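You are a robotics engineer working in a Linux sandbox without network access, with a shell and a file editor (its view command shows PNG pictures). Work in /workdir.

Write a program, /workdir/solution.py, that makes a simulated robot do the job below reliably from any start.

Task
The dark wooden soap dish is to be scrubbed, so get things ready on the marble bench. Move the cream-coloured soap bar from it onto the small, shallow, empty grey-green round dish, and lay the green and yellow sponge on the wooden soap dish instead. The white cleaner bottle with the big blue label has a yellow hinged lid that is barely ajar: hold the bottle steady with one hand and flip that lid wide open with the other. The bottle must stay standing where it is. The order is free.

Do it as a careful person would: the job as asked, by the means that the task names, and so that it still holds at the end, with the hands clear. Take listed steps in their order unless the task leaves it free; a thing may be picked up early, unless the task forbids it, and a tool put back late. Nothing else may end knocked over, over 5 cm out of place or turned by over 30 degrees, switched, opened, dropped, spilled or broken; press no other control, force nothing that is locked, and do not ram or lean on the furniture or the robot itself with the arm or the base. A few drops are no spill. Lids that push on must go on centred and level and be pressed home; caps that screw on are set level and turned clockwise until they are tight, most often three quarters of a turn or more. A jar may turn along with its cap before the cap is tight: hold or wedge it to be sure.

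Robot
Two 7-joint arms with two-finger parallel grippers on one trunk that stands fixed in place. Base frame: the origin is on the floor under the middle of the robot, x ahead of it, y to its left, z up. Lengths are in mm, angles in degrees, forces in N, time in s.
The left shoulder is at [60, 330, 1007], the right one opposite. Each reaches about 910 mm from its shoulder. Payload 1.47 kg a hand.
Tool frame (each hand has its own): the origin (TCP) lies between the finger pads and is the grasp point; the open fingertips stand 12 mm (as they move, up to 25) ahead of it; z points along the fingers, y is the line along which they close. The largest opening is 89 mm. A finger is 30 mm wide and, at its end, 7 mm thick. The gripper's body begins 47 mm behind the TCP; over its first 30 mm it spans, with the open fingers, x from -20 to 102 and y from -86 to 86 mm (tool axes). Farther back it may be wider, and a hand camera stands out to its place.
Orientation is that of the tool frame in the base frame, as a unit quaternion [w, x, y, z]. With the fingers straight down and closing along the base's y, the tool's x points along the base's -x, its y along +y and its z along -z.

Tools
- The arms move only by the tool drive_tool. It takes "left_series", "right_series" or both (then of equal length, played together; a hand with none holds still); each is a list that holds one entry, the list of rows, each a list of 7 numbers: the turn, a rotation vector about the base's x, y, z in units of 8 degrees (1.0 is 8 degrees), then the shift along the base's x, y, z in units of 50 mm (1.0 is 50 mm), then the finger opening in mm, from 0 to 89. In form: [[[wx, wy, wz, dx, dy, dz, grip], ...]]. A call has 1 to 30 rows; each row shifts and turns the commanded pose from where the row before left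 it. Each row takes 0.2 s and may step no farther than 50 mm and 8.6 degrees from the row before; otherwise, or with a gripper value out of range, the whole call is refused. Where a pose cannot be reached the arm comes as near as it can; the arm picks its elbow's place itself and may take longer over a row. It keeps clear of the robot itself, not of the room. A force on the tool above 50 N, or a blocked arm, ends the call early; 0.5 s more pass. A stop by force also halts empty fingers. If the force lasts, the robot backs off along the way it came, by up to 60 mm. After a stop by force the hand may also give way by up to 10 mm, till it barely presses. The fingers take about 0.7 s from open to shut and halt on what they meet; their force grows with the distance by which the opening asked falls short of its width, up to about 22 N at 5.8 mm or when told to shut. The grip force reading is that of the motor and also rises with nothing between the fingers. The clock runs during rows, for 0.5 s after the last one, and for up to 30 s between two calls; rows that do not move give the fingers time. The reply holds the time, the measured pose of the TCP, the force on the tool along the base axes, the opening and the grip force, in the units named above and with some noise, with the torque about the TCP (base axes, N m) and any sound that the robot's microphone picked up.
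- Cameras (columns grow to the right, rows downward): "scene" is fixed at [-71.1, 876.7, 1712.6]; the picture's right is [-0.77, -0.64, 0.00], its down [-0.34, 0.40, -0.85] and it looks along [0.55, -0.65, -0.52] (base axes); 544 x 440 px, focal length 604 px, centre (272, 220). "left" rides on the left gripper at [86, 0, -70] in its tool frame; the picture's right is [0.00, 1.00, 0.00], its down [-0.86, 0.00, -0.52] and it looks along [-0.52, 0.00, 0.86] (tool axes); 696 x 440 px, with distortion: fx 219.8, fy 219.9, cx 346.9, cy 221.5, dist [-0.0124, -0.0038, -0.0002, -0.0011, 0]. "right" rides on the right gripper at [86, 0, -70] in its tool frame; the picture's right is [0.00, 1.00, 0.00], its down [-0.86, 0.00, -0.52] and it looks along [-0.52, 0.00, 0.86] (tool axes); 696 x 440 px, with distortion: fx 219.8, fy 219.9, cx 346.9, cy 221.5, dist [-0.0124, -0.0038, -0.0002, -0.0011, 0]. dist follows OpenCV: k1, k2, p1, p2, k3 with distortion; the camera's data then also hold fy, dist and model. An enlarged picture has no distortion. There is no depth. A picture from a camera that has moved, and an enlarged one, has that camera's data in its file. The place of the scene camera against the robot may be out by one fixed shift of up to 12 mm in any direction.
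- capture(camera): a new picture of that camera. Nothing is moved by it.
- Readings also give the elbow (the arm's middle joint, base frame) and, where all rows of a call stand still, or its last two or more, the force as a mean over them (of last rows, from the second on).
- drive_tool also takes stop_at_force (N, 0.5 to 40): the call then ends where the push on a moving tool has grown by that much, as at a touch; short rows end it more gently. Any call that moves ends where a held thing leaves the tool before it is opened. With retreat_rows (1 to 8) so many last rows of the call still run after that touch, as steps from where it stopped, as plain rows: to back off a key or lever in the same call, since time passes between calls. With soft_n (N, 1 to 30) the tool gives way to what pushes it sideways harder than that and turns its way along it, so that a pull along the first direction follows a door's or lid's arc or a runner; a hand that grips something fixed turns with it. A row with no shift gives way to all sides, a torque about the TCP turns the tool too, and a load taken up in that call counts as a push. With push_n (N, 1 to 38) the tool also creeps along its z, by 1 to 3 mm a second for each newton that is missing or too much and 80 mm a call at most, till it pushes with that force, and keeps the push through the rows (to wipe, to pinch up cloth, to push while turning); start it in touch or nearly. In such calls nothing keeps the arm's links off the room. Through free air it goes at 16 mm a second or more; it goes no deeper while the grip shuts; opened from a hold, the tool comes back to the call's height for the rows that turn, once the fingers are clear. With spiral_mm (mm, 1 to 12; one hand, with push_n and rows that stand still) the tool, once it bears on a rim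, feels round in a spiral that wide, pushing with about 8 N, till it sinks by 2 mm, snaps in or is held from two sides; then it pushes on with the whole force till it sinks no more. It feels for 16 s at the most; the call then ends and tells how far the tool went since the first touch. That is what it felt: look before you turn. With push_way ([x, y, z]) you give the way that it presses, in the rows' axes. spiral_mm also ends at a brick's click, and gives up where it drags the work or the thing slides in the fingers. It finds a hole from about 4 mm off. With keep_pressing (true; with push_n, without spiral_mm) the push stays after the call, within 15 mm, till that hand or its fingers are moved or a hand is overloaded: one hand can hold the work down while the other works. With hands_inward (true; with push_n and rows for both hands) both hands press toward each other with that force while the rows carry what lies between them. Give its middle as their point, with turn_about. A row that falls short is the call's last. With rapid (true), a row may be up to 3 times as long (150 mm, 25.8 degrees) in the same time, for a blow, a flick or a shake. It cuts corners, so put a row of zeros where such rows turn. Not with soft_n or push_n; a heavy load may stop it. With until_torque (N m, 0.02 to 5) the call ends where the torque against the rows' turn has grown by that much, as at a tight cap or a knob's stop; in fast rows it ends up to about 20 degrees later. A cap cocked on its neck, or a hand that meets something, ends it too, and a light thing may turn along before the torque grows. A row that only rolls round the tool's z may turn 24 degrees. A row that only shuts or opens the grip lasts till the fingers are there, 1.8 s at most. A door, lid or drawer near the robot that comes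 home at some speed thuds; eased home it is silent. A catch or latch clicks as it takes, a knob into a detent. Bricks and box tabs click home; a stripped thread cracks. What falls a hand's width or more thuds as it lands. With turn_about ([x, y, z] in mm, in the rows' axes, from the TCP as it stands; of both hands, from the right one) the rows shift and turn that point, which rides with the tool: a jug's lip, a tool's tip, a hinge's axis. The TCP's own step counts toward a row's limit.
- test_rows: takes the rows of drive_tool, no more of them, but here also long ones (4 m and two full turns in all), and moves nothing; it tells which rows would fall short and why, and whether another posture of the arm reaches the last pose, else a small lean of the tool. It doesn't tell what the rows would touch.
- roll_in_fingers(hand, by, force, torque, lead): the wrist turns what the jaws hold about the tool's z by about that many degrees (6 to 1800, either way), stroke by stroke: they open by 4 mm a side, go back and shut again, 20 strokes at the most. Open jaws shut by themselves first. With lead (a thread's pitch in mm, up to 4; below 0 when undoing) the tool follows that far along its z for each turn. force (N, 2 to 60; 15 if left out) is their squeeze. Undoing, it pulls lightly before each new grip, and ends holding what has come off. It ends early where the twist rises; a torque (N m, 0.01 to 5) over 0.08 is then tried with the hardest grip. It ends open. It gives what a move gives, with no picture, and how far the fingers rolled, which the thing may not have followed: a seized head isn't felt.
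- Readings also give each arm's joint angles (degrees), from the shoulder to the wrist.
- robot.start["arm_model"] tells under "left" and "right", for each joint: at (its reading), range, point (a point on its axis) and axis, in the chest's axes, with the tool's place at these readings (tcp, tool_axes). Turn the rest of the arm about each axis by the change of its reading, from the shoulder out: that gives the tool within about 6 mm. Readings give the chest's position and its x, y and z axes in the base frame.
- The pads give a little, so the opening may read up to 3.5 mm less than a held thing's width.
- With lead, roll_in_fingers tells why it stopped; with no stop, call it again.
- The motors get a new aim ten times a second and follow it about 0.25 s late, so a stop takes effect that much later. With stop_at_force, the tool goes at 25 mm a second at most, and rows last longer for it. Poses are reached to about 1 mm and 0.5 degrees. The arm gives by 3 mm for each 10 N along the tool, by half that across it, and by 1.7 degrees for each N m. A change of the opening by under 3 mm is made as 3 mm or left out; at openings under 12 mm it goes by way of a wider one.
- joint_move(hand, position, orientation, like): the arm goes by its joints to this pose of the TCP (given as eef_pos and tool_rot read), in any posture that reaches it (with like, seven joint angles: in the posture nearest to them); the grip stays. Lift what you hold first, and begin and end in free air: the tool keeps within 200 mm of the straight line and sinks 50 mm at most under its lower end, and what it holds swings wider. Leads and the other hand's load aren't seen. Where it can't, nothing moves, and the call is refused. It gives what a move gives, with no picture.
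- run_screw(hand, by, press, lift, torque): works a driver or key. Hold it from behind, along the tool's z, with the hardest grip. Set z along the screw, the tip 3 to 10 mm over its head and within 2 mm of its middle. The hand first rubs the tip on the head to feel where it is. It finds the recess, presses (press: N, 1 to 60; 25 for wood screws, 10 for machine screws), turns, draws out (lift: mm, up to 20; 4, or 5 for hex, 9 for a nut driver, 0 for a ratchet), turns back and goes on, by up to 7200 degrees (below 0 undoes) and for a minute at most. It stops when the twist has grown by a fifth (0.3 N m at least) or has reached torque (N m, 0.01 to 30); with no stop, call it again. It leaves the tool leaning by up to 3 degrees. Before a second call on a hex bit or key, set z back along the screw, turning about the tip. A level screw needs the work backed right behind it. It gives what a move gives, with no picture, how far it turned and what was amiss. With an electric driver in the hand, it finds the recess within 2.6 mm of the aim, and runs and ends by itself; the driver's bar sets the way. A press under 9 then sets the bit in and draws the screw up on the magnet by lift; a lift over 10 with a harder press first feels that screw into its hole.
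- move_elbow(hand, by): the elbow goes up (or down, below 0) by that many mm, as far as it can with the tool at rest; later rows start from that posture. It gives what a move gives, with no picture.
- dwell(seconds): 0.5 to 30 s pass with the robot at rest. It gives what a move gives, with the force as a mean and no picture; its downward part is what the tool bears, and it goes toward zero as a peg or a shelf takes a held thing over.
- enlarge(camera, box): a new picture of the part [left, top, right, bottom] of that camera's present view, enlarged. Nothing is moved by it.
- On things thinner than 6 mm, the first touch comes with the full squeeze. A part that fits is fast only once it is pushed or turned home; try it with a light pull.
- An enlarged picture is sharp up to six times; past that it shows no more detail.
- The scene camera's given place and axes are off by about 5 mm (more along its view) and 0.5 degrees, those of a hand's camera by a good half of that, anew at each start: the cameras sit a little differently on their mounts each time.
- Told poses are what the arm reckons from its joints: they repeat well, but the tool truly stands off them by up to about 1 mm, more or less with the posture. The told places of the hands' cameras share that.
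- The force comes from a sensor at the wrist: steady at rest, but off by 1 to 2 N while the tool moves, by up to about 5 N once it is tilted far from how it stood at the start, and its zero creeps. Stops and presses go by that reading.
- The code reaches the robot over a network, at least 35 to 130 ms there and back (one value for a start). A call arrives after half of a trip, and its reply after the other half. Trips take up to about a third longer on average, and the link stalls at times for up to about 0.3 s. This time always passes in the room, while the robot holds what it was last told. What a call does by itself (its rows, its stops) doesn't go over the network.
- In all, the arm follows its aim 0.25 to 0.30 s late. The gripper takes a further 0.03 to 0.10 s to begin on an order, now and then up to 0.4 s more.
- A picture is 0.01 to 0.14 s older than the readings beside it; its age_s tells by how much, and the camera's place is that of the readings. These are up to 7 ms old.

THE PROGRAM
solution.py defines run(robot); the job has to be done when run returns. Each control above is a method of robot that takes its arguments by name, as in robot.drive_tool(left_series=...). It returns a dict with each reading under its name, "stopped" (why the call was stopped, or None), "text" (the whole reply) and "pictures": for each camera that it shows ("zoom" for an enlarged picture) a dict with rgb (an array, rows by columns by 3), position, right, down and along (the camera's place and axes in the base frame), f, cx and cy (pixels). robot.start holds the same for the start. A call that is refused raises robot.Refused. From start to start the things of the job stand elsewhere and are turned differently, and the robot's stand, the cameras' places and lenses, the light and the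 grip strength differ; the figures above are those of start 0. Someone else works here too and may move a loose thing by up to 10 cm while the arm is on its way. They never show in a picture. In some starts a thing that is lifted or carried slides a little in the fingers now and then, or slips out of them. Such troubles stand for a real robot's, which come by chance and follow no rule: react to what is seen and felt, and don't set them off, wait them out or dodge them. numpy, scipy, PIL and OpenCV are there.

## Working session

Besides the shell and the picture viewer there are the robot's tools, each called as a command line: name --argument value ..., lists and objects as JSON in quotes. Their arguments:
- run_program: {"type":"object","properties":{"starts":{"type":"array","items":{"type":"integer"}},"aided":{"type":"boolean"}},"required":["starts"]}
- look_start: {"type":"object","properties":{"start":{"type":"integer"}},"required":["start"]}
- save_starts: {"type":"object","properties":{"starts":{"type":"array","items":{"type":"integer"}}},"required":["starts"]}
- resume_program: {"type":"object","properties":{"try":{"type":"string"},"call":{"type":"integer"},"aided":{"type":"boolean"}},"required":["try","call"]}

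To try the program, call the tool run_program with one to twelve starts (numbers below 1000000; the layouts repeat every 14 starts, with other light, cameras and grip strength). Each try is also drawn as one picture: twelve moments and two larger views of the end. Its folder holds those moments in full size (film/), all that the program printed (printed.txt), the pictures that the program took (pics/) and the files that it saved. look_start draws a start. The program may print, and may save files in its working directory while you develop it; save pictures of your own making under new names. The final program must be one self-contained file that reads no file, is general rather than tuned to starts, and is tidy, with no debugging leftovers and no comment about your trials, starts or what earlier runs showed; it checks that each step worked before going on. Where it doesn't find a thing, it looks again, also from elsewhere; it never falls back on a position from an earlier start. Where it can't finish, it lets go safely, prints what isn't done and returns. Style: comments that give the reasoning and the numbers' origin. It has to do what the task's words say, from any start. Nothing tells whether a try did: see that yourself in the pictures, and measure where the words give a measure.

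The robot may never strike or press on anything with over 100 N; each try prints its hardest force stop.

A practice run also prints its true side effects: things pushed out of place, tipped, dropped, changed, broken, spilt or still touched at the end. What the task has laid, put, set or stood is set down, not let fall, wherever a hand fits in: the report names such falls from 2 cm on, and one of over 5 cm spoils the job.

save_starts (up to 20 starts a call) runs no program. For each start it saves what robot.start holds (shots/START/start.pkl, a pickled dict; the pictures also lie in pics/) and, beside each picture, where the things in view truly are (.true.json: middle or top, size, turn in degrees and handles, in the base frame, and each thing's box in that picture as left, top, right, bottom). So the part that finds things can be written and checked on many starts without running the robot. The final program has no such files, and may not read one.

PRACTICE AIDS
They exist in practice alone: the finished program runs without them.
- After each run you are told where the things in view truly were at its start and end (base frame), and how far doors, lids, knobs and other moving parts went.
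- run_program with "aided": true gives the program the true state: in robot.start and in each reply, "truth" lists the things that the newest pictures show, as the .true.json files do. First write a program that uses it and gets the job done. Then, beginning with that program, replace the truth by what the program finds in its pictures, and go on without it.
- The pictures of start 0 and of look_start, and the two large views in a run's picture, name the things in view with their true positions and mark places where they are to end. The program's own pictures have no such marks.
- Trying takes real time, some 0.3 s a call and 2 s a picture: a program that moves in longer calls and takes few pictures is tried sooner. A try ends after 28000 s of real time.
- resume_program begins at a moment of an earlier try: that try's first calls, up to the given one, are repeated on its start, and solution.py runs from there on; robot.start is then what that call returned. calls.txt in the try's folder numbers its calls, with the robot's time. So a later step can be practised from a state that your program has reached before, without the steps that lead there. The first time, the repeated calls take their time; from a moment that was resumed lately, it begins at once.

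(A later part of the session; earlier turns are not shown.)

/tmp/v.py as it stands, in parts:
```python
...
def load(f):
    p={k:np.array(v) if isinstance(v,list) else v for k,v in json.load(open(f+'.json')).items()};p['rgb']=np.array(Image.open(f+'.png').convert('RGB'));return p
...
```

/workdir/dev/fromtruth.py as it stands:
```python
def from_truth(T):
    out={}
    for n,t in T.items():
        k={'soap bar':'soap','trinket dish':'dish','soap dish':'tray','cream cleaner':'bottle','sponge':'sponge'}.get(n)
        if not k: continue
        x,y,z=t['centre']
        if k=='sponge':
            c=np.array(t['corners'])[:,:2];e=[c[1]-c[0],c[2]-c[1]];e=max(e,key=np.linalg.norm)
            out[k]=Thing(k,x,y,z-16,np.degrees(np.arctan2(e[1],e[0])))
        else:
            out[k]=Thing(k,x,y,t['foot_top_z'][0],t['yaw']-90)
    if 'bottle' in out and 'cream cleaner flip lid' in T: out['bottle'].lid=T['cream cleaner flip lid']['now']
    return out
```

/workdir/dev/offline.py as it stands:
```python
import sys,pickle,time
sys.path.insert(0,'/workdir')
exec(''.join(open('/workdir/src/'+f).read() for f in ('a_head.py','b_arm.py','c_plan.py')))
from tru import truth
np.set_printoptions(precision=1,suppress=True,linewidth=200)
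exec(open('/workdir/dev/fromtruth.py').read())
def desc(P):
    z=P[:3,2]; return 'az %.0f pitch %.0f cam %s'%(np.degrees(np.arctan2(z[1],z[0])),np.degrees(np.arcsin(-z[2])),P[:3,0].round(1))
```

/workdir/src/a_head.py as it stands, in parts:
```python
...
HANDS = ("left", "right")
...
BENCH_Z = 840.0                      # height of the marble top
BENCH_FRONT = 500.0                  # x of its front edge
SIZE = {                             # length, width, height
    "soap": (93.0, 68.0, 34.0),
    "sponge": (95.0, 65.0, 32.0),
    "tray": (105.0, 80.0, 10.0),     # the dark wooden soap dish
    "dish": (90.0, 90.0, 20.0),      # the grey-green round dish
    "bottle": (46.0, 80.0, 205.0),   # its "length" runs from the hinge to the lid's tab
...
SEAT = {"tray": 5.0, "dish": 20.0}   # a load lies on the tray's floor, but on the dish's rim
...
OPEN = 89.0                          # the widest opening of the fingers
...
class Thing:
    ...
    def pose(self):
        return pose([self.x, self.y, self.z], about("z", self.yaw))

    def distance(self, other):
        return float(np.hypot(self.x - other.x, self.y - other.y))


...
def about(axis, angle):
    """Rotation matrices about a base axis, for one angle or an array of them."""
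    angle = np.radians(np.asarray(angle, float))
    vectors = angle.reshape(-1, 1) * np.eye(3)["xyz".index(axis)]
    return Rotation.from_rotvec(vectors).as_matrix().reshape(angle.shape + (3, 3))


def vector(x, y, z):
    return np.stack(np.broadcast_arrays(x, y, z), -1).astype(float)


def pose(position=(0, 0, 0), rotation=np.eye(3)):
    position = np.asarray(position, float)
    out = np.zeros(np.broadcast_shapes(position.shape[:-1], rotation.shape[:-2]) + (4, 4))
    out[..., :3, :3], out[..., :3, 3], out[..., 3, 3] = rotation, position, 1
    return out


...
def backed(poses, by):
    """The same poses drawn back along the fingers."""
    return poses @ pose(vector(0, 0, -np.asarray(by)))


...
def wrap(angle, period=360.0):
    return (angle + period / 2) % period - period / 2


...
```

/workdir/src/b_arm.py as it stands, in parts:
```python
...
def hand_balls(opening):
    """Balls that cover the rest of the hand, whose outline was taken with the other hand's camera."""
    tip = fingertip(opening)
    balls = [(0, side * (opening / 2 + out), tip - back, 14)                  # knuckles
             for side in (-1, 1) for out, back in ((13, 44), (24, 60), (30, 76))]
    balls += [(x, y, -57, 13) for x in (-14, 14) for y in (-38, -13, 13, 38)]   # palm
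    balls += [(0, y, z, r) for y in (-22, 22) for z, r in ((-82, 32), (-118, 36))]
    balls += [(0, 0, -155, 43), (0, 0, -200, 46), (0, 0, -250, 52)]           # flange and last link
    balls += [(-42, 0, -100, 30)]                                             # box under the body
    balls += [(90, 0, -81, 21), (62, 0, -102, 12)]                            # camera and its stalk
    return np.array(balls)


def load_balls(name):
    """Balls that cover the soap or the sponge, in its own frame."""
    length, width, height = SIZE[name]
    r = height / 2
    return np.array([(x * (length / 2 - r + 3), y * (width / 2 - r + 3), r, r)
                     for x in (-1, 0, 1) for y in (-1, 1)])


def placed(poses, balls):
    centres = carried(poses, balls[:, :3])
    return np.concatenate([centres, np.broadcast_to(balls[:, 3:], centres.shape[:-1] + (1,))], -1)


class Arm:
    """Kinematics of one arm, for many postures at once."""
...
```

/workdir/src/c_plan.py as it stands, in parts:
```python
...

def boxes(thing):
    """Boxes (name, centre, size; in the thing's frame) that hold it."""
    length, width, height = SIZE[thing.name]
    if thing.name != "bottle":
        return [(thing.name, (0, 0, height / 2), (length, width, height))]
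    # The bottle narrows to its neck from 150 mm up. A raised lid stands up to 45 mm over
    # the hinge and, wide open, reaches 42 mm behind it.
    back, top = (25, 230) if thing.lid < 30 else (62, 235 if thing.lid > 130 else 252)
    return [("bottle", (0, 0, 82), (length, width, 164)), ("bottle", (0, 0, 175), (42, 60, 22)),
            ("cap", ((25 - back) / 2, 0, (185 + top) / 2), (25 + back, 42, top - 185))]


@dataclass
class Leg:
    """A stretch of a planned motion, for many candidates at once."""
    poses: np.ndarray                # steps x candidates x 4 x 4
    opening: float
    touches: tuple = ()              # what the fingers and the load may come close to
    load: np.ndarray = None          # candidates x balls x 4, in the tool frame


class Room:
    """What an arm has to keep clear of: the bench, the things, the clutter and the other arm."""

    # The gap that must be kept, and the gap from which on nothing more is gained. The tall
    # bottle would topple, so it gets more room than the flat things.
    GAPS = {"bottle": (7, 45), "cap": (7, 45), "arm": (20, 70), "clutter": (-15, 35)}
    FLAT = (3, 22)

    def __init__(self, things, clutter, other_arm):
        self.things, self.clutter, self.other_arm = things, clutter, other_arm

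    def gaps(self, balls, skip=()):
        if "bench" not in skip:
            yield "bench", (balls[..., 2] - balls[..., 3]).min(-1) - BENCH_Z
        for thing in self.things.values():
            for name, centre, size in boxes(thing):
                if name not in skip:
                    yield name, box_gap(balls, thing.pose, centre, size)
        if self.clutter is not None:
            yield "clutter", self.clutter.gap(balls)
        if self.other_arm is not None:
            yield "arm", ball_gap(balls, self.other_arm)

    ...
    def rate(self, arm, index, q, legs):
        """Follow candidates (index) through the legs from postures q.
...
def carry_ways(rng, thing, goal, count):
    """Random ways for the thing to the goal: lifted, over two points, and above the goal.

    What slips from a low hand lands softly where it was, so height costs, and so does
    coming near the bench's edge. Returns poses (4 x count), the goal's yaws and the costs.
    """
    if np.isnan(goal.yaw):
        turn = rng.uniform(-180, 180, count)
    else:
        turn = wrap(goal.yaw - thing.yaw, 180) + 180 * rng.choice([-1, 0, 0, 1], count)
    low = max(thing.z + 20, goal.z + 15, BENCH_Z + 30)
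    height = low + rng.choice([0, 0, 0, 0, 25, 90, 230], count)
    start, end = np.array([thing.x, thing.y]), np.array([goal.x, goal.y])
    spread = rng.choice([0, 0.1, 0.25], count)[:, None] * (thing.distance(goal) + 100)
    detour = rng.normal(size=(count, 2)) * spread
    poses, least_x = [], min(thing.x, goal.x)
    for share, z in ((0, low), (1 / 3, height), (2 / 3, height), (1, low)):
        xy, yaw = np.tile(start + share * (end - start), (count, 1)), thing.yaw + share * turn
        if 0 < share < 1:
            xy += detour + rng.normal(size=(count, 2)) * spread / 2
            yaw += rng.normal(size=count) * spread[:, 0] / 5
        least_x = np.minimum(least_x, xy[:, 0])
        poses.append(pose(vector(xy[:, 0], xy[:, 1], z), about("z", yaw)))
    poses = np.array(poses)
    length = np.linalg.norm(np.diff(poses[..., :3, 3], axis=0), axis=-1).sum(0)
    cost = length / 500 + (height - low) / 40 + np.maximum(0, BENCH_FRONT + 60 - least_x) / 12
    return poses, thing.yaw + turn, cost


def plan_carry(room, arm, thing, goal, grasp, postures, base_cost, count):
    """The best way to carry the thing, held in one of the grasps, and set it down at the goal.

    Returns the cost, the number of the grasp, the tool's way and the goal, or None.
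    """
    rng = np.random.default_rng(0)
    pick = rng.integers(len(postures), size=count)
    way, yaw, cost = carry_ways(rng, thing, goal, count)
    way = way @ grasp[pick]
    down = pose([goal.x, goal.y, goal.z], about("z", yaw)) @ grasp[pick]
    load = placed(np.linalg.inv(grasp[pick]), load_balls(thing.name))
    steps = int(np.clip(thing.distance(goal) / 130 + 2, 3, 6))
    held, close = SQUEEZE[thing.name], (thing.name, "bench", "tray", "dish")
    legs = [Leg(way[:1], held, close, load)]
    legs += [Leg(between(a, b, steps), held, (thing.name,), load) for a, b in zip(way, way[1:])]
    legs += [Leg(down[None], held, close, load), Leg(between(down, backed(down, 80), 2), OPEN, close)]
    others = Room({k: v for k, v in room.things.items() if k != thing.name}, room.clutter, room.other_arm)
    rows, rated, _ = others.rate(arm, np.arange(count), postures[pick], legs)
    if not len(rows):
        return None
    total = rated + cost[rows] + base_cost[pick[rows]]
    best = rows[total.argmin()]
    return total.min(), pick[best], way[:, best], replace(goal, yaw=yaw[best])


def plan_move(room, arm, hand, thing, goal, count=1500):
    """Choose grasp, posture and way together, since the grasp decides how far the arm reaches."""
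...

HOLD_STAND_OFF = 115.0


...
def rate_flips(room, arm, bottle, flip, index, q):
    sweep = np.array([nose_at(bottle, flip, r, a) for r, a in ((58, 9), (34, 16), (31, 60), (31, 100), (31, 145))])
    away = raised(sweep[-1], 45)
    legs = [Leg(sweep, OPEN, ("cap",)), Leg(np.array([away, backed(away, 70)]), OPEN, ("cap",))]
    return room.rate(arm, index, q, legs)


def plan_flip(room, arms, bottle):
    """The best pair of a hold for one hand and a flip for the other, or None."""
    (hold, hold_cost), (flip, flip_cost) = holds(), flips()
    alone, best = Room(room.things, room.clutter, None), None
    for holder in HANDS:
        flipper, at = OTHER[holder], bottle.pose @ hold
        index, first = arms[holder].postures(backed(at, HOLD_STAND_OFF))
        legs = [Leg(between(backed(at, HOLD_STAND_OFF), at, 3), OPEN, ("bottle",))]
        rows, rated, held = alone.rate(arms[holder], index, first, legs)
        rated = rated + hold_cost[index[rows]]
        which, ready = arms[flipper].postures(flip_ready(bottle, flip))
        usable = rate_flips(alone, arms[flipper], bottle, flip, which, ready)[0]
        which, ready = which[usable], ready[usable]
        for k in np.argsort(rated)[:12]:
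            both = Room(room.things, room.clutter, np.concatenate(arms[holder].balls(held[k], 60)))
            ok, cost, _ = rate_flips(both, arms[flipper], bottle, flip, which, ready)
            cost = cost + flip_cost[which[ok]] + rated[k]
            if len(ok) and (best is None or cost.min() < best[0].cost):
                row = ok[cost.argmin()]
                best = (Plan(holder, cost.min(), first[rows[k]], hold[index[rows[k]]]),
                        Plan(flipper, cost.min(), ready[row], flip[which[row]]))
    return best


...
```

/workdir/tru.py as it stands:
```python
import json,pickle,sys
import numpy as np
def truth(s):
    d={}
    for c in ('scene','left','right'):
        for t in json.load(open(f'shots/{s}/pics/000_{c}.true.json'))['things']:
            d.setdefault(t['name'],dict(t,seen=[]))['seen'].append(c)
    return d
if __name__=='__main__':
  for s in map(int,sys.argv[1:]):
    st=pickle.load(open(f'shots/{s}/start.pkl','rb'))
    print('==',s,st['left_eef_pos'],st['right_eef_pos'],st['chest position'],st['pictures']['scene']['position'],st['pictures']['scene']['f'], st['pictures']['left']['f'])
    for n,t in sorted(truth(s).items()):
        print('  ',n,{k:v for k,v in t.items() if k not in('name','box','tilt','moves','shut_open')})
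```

```bash
cd /workdir; python3 - <<'E'
s=open('src/c_plan.py').read()
a=s.index('def boxes(thing)');b=s.index('@dataclass\nclass Leg')
s=s[:a]+'''def boxes(thing):
    """Boxes (name, centre, size; in the thing's frame) that hold it."""
    length, width, height = SIZE[thing.name]
    if thing.name != "bottle":
        return [(thing.name, (0, 0, height / 2), (length, width, height))]
    # The bottle narrows to its neck from 150 mm up. A raised lid stands up to 45 mm over
    # the hinge and, wide open, reaches 42 mm behind it.
    back, top = (25, 230) if thing.lid < 30 else (62, 235 if thing.lid > 130 else 252)
    return [("bottle", (0, 0, 82), (length, width, 164)), ("bottle", (0, 0, 172), (42, 56, 16)),
            ("neck", (0, 0, 192), (40, 40, 26)),
            ("lid", ((25 - back) / 2, 0, (195 + top) / 2), (25 + back, 42, top - 195))]


'''+s[b:]
s=s.replace('''    GAPS = {"bottle": (7, 45), "cap": (7, 45), "arm": (20, 70), "clutter": (-15, 35)}
    FLAT = (3, 22)

    def __init__(self, things, clutter, other_arm):
        self.things, self.clutter, self.other_arm = things, clutter, other_arm
''','''    GAPS = {"bottle": (7, 45), "lid": (9, 45), "arm": (20, 70), "clutter": (-15, 35)}
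    FLAT = (3, 22)
''').replace('''class Room:
    """What an arm has to keep clear of: the bench, the things, the clutter and the other arm."""
''','''@dataclass
class Room:
    """What an arm has to keep clear of: the bench, the things, the clutter and the other arm."""
    things: dict
    clutter: object
    other_arm: np.ndarray = None     # its balls
    ignored: tuple = ()
''').replace("if name not in skip:","if name not in skip + self.ignored:")
s=s.replace("others = Room({k: v for k, v in room.things.items() if k != thing.name}, room.clutter, room.other_arm)","others = replace(room, ignored=(thing.name,))")
s=s.replace('''legs = [Leg(sweep, OPEN, ("cap",)), Leg(np.array([away, backed(away, 70)]), OPEN, ("cap",))]
    return room.rate(arm, index, q, legs)''','''legs = [Leg(np.array([*sweep, away, backed(away, 70)]), OPEN, ("neck",))]
    return replace(room, ignored=("lid",)).rate(arm, index, q, legs)''')
s=s.replace("Room(room.things, room.clutter, None), None","replace(room, other_arm=None), None").replace("both = Room(room.things, room.clutter, np.concatenate(arms[holder].balls(held[k], 60)))","both = replace(room, other_arm=np.concatenate(arms[holder].balls(held[k], 60)))")
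s=s.replace("np.maximum(0, BENCH_FRONT + 60 - least_x) / 12","(np.maximum(0, BENCH_FRONT + 55 - least_x) / 22) ** 2")
s=s.replace('''HOLD_STAND_OFF = 115.0
''','''def resting_places(room, thing, goal):
    """Bare spots where the thing could change hands, those with the least detour first."""
    rng = np.random.default_rng(0)
    x = rng.uniform(BENCH_FRONT + 60, BENCH_FRONT + 290, 400)
    y = rng.uniform(min(thing.y, goal.y) - 100, max(thing.y, goal.y) + 60, 400)
    yaw = rng.uniform(-90, 90, 400)
    balls = placed(pose(vector(x, y, BENCH_Z), about("z", yaw)), load_balls(thing.name))
    gap = np.min([gap for _, gap in room.gaps(balls, (thing.name, "bench"))], 0)
    detour = np.hypot(x - thing.x, y - thing.y) + np.hypot(x - goal.x, y - goal.y)
    # Both arms reach best near the middle.
    order = np.argsort(detour + 0.5 * np.abs(y) + rng.uniform(0, 150, 400))
    return [Thing(thing.name, x[i], y[i], BENCH_Z, yaw[i]) for i in order if gap[i] > 25]


def plan_delivery(rooms, arms, thing, goal):
    """The next move toward the goal: straight there, or to a spot where a hand can take it on."""
    def best_move(start, end, count):
        plans = [plan_move(replace(rooms[hand], things={**rooms[hand].things, thing.name: start}),
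                           arms[hand], hand, start, end, count) for hand in HANDS]
        return min(filter(None, plans), key=lambda plan: plan.cost, default=None)

    best = best_move(thing, goal, 3000)
    least = best.cost if best else np.inf
    relay = 1.5                      # the cost of setting down and picking up once more
    for spot in resting_places(replace(rooms["left"], other_arm=None), thing, goal)[:40]:
        if least < 4.5:
            break
        second = best_move(spot, goal, 500)
        if second and second.cost + relay + 0.7 < least:
            first = best_move(thing, spot, 500)
            if first and first.cost + relay + second.cost < least:
                best, least = first, first.cost + relay + second.cost
    return best


HOLD_STAND_OFF = 115.0
''')
open('src/c_plan.py','w').write(s)
s=open('src/b_arm.py').read()
s=s.replace("tip - back, 14)  ","tip - back, 13)  ")
open('src/b_arm.py','w').write(s)
E
cat > /tmp/t.py <<'E'
exec(open('dev/offline.py').read())
for s in range(14):
    st=pickle.load(open(f'shots/{s}/start.pkl','rb'));A={h:Arm(st,h) for h in HANDS}
    T=from_truth(truth(s));room=Room(T,None,None);print('==',s,'front',wrap(T['bottle'].yaw))
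    for name,to in (('soap','dish'),('sponge','tray')):
        d=T[to];goal=Thing(name,d.x,d.y,d.z+SEAT[to],d.yaw if to=='tray' else np.nan)
        for k in range(3):
            t=time.time();p=plan_delivery(dict(left=room,right=room),A,T[name],goal)
            if not p: print('FAIL',time.time()-t);break
            if name=='sponge':print(' ',name,p.hand,'%.1f %.1fs'%(p.cost,time.time()-t),desc(T[name].pose@p.grasp),'->',desc(p.goal.pose@p.grasp),p.way[1:,:3,3].round().ravel())
            T[name]=p.goal
            if p.goal.distance(goal)<1:break
    t=time.time();r=plan_flip(room,A,T['bottle'])
    if r: print('  hold',r[0].hand,'%.1f %.1fs'%(r[0].cost,time.time()-t),desc(r[0].grasp),r[0].grasp[:3,3],'flip',desc(r[1].grasp))
E
python3 /tmp/t.py
```

```text
== 0 front 134.0
  sponge left 0.4 9.4s az 56 pitch 90 cam [-0.6 -0.8 -0. ] -> az 59 pitch 90 cam [-0.5 -0.9 -0. ] [636. 270. 902. 619. 227. 902. 603. 185. 902.]
  sponge right 3.0 1.0s az 59 pitch 40 cam [0.3 0.6 0.8] -> az 90 pitch 40 cam [-0.   0.6  0.8] [ 545.   51.  906.  549.  -46.  906.  630. -200.  906.]
  hold left 2.7 0.9s az -90 pitch -0 cam [0. 0. 1.] [ 0. 12. 90.] flip az -165 pitch 31 cam [ 0.2 -1.   0.1]
== 1 front -175.0
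  sponge left 1.2 1.8s az -25 pitch 60 cam [-0.8  0.4 -0.5] -> az 14 pitch 60 cam [-0.8 -0.2 -0.5] [639. 245. 907. 584. 138. 907. 567.  54. 907.]
  sponge right 1.0 1.1s az 14 pitch 80 cam [-1.  -0.2 -0.2] -> az -90 pitch 80 cam [-0.   1.  -0.2] [ 602.  -99.  904.  629. -191.  904.  680. -200.  904.]
  hold right 2.7 1.0s az -90 pitch 15 cam [-0.   0.3 -1. ] [  0.   19.5 125. ] flip az 180 pitch 32 cam [0. 1. 0.]
== 2 front -164.0
  sponge right 1.3 1.4s az 38 pitch 70 cam [0.7 0.6 0.3] -> az 90 pitch 70 cam [-0.   0.9  0.3] [ 575.  142.  906.  596.   -4.  906.  630. -150.  906.]
  hold right 8.6 0.3s az 180 pitch 15 cam [ 0.3  0.  -1. ] [ 7.5 -0.  90. ] flip az 135 pitch 33 cam [0.5 0.8 0.3]
== 3 front -48.0
  sponge left 0.4 7.3s az 125 pitch 90 cam [-0.6  0.8  0. ] -> az 54 pitch 90 cam [0.6 0.8 0. ] [622. 213. 902. 603. 193. 902. 584. 174. 902.]
  sponge right 8.0 7.9s az 54 pitch 60 cam [-0.5 -0.7 -0.5] -> az 90 pitch 60 cam [ 0.  -0.9 -0.5] [ 510.   60.  907.  515.  -81.  907.  630. -250.  907.]
  hold left 2.8 0.7s az 90 pitch -0 cam [-0. -0.  1.] [ -0. -12.  90.] flip az 150 pitch 28 cam [-0.4 -0.9 -0.2]
== 4 front -99.0
  sponge left 3.8 11.1s az 37 pitch 70 cam [0.8 0.6 0.3] -> az 47 pitch 70 cam [0.6 0.7 0.3] [774. 179. 931. 730.  89. 931. 684.  -7. 906.]
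  sponge right 0.9 1.0s az 47 pitch 80 cam [0.7 0.7 0.2] -> az 90 pitch 80 cam [-0.   1.   0.2] [ 666.  -72.  904.  648. -136.  904.  630. -200.  904.]
  hold left 2.7 0.8s az 90 pitch 15 cam [ 0.  -0.3 -1. ] [ -0.  -19.5 125. ] flip az 180 pitch 32 cam [0. 1. 0.]
== 5 front -19.0
  sponge right 2.0 1.1s az -20 pitch 60 cam [ 0.8 -0.3  0.5] -> az 90 pitch 60 cam [0.  0.9 0.5] [ 557.   11.  907.  543. -213.  907.  630. -200.  907.]
  hold right 5.1 0.8s az 90 pitch -0 cam [-0. -0.  1.] [ -0. -12. 125.] flip az -75 pitch -0 cam [0.8 0.2 0.5]
== 6 front -173.0
  sponge left 3.3 0.4s az -87 pitch 90 cam [ 0. -1.  0.] -> az -90 pitch 90 cam [ 0. -1.  0.] [548. 156. 902. 586.  53. 902. 630.   0. 902.]
  hold left 2.7 1.0s az 90 pitch -0 cam [-0. -0.  1.] [ -0. -12.  90.] flip az -135 pitch 23 cam [-0.6  0.8 -0.3]
== 7 front -154.0
  sponge left 2.6 0.8s az -16 pitch 60 cam [ 0.8 -0.2  0.5] -> az -90 pitch 60 cam [ 0.  -0.9  0.5] [ 599.   98.  907.  615.  -51.  907.  630. -200.  907.]
  hold left 3.4 0.5s az 90 pitch -0 cam [-0. -0.  1.] [ -0. -12.  90.] flip az 165 pitch 31 cam [0.2 1.  0.1]
== 8 front -148.0
  sponge left 0.5 6.3s az 91 pitch 90 cam [-0.  1.  0.] -> az -8 pitch 90 cam [ 1.  -0.1  0. ] [595. 240. 902. 585. 212. 902. 575. 185. 902.]
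  sponge right 8.4 6.5s az -8 pitch 50 cam [ 0.8 -0.1  0.6] -> az 90 pitch 50 cam [-0.   0.8  0.6] [ 517.  123.  907.  525.  -73.  907.  630. -200.  907.]
  hold left 2.7 0.7s az 90 pitch 15 cam [ 0.  -0.3 -1. ] [ -0.  -19.5 125. ] flip az -135 pitch 23 cam [-0.6  0.8 -0.3]
== 9 front -121.0
  sponge left 5.4 14.0s az -10 pitch 70 cam [ 0.9 -0.2  0.3] -> az 94 pitch 70 cam [-0.1  0.9  0.3] [541. 274. 906. 524. 176. 906. 580.  54. 906.]
  sponge right 0.6 1.4s az -86 pitch 90 cam [ 0.1 -1.   0. ] -> az -90 pitch 90 cam [ 0. -1.  0.] [ 597.  -14.  902.  613.  -82.  902.  630. -150.  902.]
  hold left 3.0 0.6s az 90 pitch -0 cam [-0. -0.  1.] [ -0. -12.  90.] flip az 150 pitch 28 cam [0.4 0.9 0.2]
== 10 front 120.0
  sponge left 0.3 7.9s az 118 pitch 90 cam [-0.5  0.9  0. ] -> az 49 pitch 90 cam [0.7 0.8 0. ] [623.  55. 902. 612.  53. 902. 600.  50. 902.]
  sponge right 3.8 1.0s az 49 pitch 60 cam [-0.6 -0.7 -0.5] -> az 90 pitch 60 cam [ 0.  -0.9 -0.5] [ 531. -100.  907.  537. -215.  907.  680. -250.  907.]
  hold left 2.7 0.9s az -90 pitch 15 cam [-0.   0.3 -1. ] [  0.   19.5 125. ] flip az -165 pitch 31 cam [ 0.2 -1.   0.1]
== 11 front -28.0
  sponge right 6.0 11.8s az 21 pitch 40 cam [0.6 0.2 0.8] -> az 90 pitch 40 cam [-0.   0.6  0.8] [ 552.   40.  906.  552.  -72.  906.  630. -200.  906.]
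  hold right 5.2 0.9s az 90 pitch -0 cam [-0. -0.  1.] [ -0. -12. 125.] flip az -60 pitch -0 cam [0.8 0.4 0.4]
== 12 front -172.0
  sponge left 1.8 4.2s az -55 pitch 90 cam [ 0.6 -0.8  0. ] -> az -134 pitch 90 cam [-0.7 -0.7  0. ] [578. 256. 902. 551. 118. 902. 580. -38. 902.]
  sponge right 0.7 1.4s az -134 pitch 90 cam [-0.7 -0.7  0. ] -> az -90 pitch 90 cam [ 0. -1.  0.] [ 613.  -92.  902.  647. -146.  902.  680. -200.  902.]
  hold right 2.7 1.2s az -90 pitch 15 cam [-0.   0.3 -1. ] [  0.   19.5 125. ] flip az 180 pitch 32 cam [0. 1. 0.]
== 13 front 79.0
  sponge right 4.7 9.8s az 71 pitch 50 cam [0.2 0.7 0.6] -> az 90 pitch 50 cam [-0.   0.8  0.6] [ 723.  -12.  907.  679.  -92.  907.  630. -200.  907.]
  hold right 2.6 0.9s az -90 pitch 15 cam [-0.   0.3 -1. ] [  0.   19.5 125. ] flip az 180 pitch 32 cam [-0. -1. -0.]
```

```bash
cd /workdir && ls -la . src dev && cat src/a_head.py src/b_arm.py
```

```text
.:
total 40
drwxr-xr-x  8 agent agent 4096 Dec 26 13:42 .
drwxr-xr-x 22 root  root  4096 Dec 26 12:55 ..
drwxr-xr-x  2 agent agent 4096 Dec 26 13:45 dev
drwxr-xr-x  2 agent agent 4096 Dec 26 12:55 pics
drwxr-xr-x 17 agent agent 4096 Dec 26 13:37 runs
drwxr-xr-x 34 agent agent 4096 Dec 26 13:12 shots
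-rw-r--r--  1 agent agent 4081 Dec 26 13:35 solution.py
drwxr-xr-x  2 agent agent 4096 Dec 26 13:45 src
drwxr-xr-x  3 agent agent 4096 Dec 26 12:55 start0
-rw-r--r--  1 agent agent  696 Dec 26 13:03 tru.py

dev:
total 24
drwxr-xr-x 2 agent agent 4096 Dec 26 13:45 .
drwxr-xr-x 8 agent agent 4096 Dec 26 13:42 ..
-rw-r--r-- 1 agent agent  623 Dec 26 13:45 fromtruth.py
-rw-r--r-- 1 agent agent 2632 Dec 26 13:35 kin.py
-rw-r--r-- 1 agent agent  565 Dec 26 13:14 mont.py
-rw-r--r-- 1 agent agent  420 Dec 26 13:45 offline.py

src:
total 40
drwxr-xr-x 2 agent agent  4096 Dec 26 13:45 .
drwxr-xr-x 8 agent agent  4096 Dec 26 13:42 ..
-rw-r--r-- 1 agent agent  4020 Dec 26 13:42 a_head.py
-rw-r--r-- 1 agent agent  6511 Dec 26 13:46 b_arm.py
-rw-r--r-- 1 agent agent 16761 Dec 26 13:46 c_plan.py
"""Soap onto the round dish, sponge onto the soap dish, and the cleaner's lid flipped open.

Lengths are in mm, angles in degrees, forces in N; poses are 4 x 4 matrices in the base frame.
"""
from dataclasses import dataclass, replace

import cv2
import numpy as np
from scipy import ndimage, optimize
from scipy.spatial.transform import Rotation

HANDS = ("left", "right")
OTHER = {"left": "right", "right": "left"}
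SIDE = {"left": 1, "right": -1}

# The workplace and the things, as measured in enlarged pictures.
BENCH_Z = 840.0                      # height of the marble top
BENCH_FRONT = 500.0                  # x of its front edge
SIZE = {                             # length, width, height
    "soap": (93.0, 68.0, 34.0),
    "sponge": (95.0, 65.0, 32.0),
    "tray": (105.0, 80.0, 10.0),     # the dark wooden soap dish
    "dish": (90.0, 90.0, 20.0),      # the grey-green round dish
    "bottle": (46.0, 80.0, 205.0),   # its "length" runs from the hinge to the lid's tab
}
SEAT = {"tray": 5.0, "dish": 20.0}   # a load lies on the tray's floor, but on the dish's rim
CAP_RADIUS = 20.0
HINGE_HEIGHT = 207.0                 # over the bench, at the back of the cap
LID_STOP = 150.0                     # the lid's angle when it is wide open

OPEN = 89.0                          # the widest opening of the fingers


class Retry(Exception):
    """A step did not go as planned; the hands are to be freed and the bench looked at anew."""


@dataclass
class Thing:
    name: str
    x: float
    y: float
    z: float                         # of its underside
    yaw: float                       # direction of its length
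    lid: float = 0.0                 # the bottle's lid angle

    @property
    def pose(self):
        return pose([self.x, self.y, self.z], about("z", self.yaw))

    def distance(self, other):
        return float(np.hypot(self.x - other.x, self.y - other.y))


# ---------------------------------------------------------------- geometry

def about(axis, angle):
    """Rotation matrices about a base axis, for one angle or an array of them."""
    angle = np.radians(np.asarray(angle, float))
    vectors = angle.reshape(-1, 1) * np.eye(3)["xyz".index(axis)]
    return Rotation.from_rotvec(vectors).as_matrix().reshape(angle.shape + (3, 3))


def vector(x, y, z):
    return np.stack(np.broadcast_arrays(x, y, z), -1).astype(float)


def pose(position=(0, 0, 0), rotation=np.eye(3)):
    position = np.asarray(position, float)
    out = np.zeros(np.broadcast_shapes(position.shape[:-1], rotation.shape[:-2]) + (4, 4))
    out[..., :3, :3], out[..., :3, 3], out[..., 3, 3] = rotation, position, 1
    return out


def aim(azimuth, pitch, roll=0):
    """A tool that points toward azimuth and down by pitch; at roll 0 its camera is on top."""
    return about("z", azimuth) @ about("y", 90 + np.asarray(pitch)) @ about("z", 180 + np.asarray(roll))


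def raised(poses, by):
    return pose(vector(0, 0, by)) @ poses


def backed(poses, by):
    """The same poses drawn back along the fingers."""
    return poses @ pose(vector(0, 0, -np.asarray(by)))


def carried(poses, points):
    """Points given in the frame of each pose, in the base frame."""
    return np.asarray(points, float) @ np.swapaxes(poses[..., :3, :3], -1, -2) + poses[..., None, :3, 3]


def wrap(angle, period=360.0):
    return (angle + period / 2) % period - period / 2


def between(a, b, steps):
    """The straight way from poses a to poses b, without a; the steps are the first axis."""
    a, b = np.broadcast_arrays(a, b)
    turn = b[..., :3, :3] @ np.swapaxes(a[..., :3, :3], -1, -2)
    turn = Rotation.from_matrix(turn.reshape(-1, 3, 3)).as_rotvec()
    return np.array([
        pose(a[..., :3, 3] + s * (b[..., :3, 3] - a[..., :3, 3]),
             Rotation.from_rotvec(s * turn).as_matrix().reshape(a.shape[:-2] + (3, 3)) @ a[..., :3, :3])
        for s in np.arange(1, steps + 1) / steps])


def combinations(*choices):
    return [grid.ravel() for grid in np.meshgrid(*choices, indexing="ij")]


# ---------------------------------------------------------------- the robot's body

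def fingertip(opening):
    """How far the fingertips stand ahead of the TCP: 25 shut, 20.5 at 60 mm, 12 wide open."""
    return 25 - 13 * (opening / OPEN) ** 2.7


def finger_balls(opening):
    """Balls (x, y, z, radius; tool frame) that cover the two finger plates."""
    return np.array([(x, side * (opening / 2 + 6), fingertip(opening) - back, 8)
                     for side in (-1, 1) for x in (-8, 8) for back in (7, 19, 31)])


def hand_balls(opening):
    """Balls that cover the rest of the hand, whose outline was taken with the other hand's camera."""
    tip = fingertip(opening)
    balls = [(0, side * (opening / 2 + out), tip - back, 13)                  # knuckles
             for side in (-1, 1) for out, back in ((13, 44), (24, 60), (30, 76))]
    balls += [(x, y, -57, 13) for x in (-14, 14) for y in (-38, -13, 13, 38)]   # palm
    balls += [(0, y, z, r) for y in (-22, 22) for z, r in ((-82, 32), (-118, 36))]
    balls += [(0, 0, -155, 43), (0, 0, -200, 46), (0, 0, -250, 52)]           # flange and last link
    balls += [(-42, 0, -100, 30)]                                             # box under the body
    balls += [(90, 0, -81, 21), (62, 0, -102, 12)]                            # camera and its stalk
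    return np.array(balls)


def load_balls(name):
    """Balls that cover the soap or the sponge, in its own frame."""
    length, width, height = SIZE[name]
    r = height / 2
    return np.array([(x * (length / 2 - r + 3), y * (width / 2 - r + 3), r, r)
                     for x in (-1, 0, 1) for y in (-1, 1)])


def placed(poses, balls):
    centres = carried(poses, balls[:, :3])
    return np.concatenate([centres, np.broadcast_to(balls[:, 3:], centres.shape[:-1] + (1,))], -1)


class Arm:
    """Kinematics of one arm, for many postures at once."""

    def __init__(self, start, hand):
        model = start["arm_model"][hand]
        origin, axes = np.array(start["chest position"]), np.array(start["chest axes"])
        self.side = SIDE[hand]
        self.zero = np.array(model["at"])
        self.points = np.array(model["point"]) @ axes + origin
        self.axes = np.array(model["axis"]) @ axes
        self.axes /= np.linalg.norm(self.axes, axis=1, keepdims=True)
        self.tool = pose(np.array(model["tcp"]) @ axes + origin,
                         Rotation.from_matrix((np.array(model["tool_axes"]) @ axes).T).as_matrix())
        # Stay 6 degrees off the stops, short of a straight elbow (joint 4 at 23), and with the
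        # wrist (joint 6) bent so little that the camera cannot meet the forearm.
        self.low, self.high = np.array(model["range"]).T + [[6], [-6]]
        self.low[3], self.high[3], self.high[5] = 40, 160, 105

    def chain(self, q):
        """Tool poses, and a point and the direction of each joint's axis."""
        angle = np.radians(q - self.zero)[..., None, None]
        rotation, shift = np.broadcast_to(np.eye(3), q.shape[:-1] + (3, 3)), 0
        points, axes = [], []
        for i in range(7):
            points.append(rotation @ self.points[i] + shift)
            axes.append(rotation @ self.axes[i])
            k, a = np.cross(np.eye(3), self.axes[i]), angle[..., i, :, :]
            rotation = rotation @ (np.eye(3) + np.sin(a) * k + (1 - np.cos(a)) * (k @ k))
            shift = points[i] - rotation @ self.points[i]
        return pose(shift, rotation) @ self.tool, np.stack(points, -2), np.stack(axes, -2)

    def solve(self, goals, q, steps, free=np.ones(7)):
        """Least-change steps toward the goals, which is how drive_tool moves the joints too."""
        lever = 200.0                # a radian of turn weighs as much as this many mm
        for _ in range(steps):
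            tool, points, axes = self.chain(q)
            twist = np.cross(tool[:, :3, :3], goals[..., :3, :3], axis=-2).sum(-1) / 2
            miss = np.concatenate([goals[..., :3, 3] - tool[:, :3, 3], lever * twist], -1)
            rates = np.concatenate([np.cross(axes, tool[:, None, :3, 3] - points), lever * axes], -1)
            rates = rates * free[:, None]
            change = np.degrees(rates @ np.linalg.solve(
                rates.transpose(0, 2, 1) @ rates + 100 * np.eye(6), miss[..., None]))[..., 0]
            q = q + change * 30 / np.maximum(30, np.abs(change).max(1, keepdims=True))
        facing = (tool[:, :3, :3] * goals[..., :3, :3]).sum((-1, -2)) > 2.9
        return q, facing & (np.linalg.norm(miss, axis=1) < 2)

    def allowed(self, q):
        return ((q >= self.low) & (q <= self.high)).all(-1)

    def postures(self, goals):
        """Elbow-up postures for the goals: the wrist bent either way, the elbow swung or not.

        Returns the index of the goal and the joint angles of each posture found.
        """
        index, swing, bend = combinations(np.arange(len(goals)), (-35, 0, 35), (-1, 1))
        goals = goals[index]
        wrist = backed(goals, 250)[:, :2, 3] - self.points[0, :2]
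        q = np.zeros((len(index), 7))
        q[:, 0] = -self.side * np.degrees(np.arctan2(wrist[:, 1], wrist[:, 0])) - swing
        q[:, 1:4] = vector(15, swing, 100)
        # Seed the wrist with the z-y-z angles from the straight wrist to the goal.
        straight = self.chain(q)[0][:, :3, :3]
        r = straight.transpose(0, 2, 1) @ goals[:, :3, :3]
        q[:, 4] = -self.side * np.degrees(np.arctan2(-bend * r[:, 1, 2], -bend * r[:, 0, 2]))
        q[:, 5] = bend * np.degrees(np.arccos(np.clip(r[:, 2, 2], -1, 1)))
        q[:, 6] = -self.side * np.degrees(np.arctan2(-bend * r[:, 2, 1], bend * r[:, 2, 0]))
        q, reached = self.solve(goals, q, 14, free=np.array([1, 1, 0, 1, 1, 1, 1]))
        q[:, [4, 6]] = wrap(q[:, [4, 6]])
        good = reached & self.allowed(q)
        return index[good], q[good]

    def balls(self, q, opening):
        """Balls that cover the arm and hand, and those of the fingers apart."""
        tool, points, _ = self.chain(q)
        shoulder, elbow, wrist = points[..., 0, :], points[..., 3, :], points[..., 5, :]
        centres = [(shoulder + elbow) / 2] + [elbow + s * (wrist - elbow) for s in np.linspace(0, 1, 7)]
        centres = np.stack(centres, -2)
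        radii = np.array([70, 80, 70, 62, 58, 58, 60, 64.0])[:, None]
        links = np.concatenate([centres, np.broadcast_to(radii, centres.shape[:-1] + (1,))], -1)
        return np.concatenate([links, placed(tool, hand_balls(opening))], -2), placed(tool, finger_balls(opening))
```

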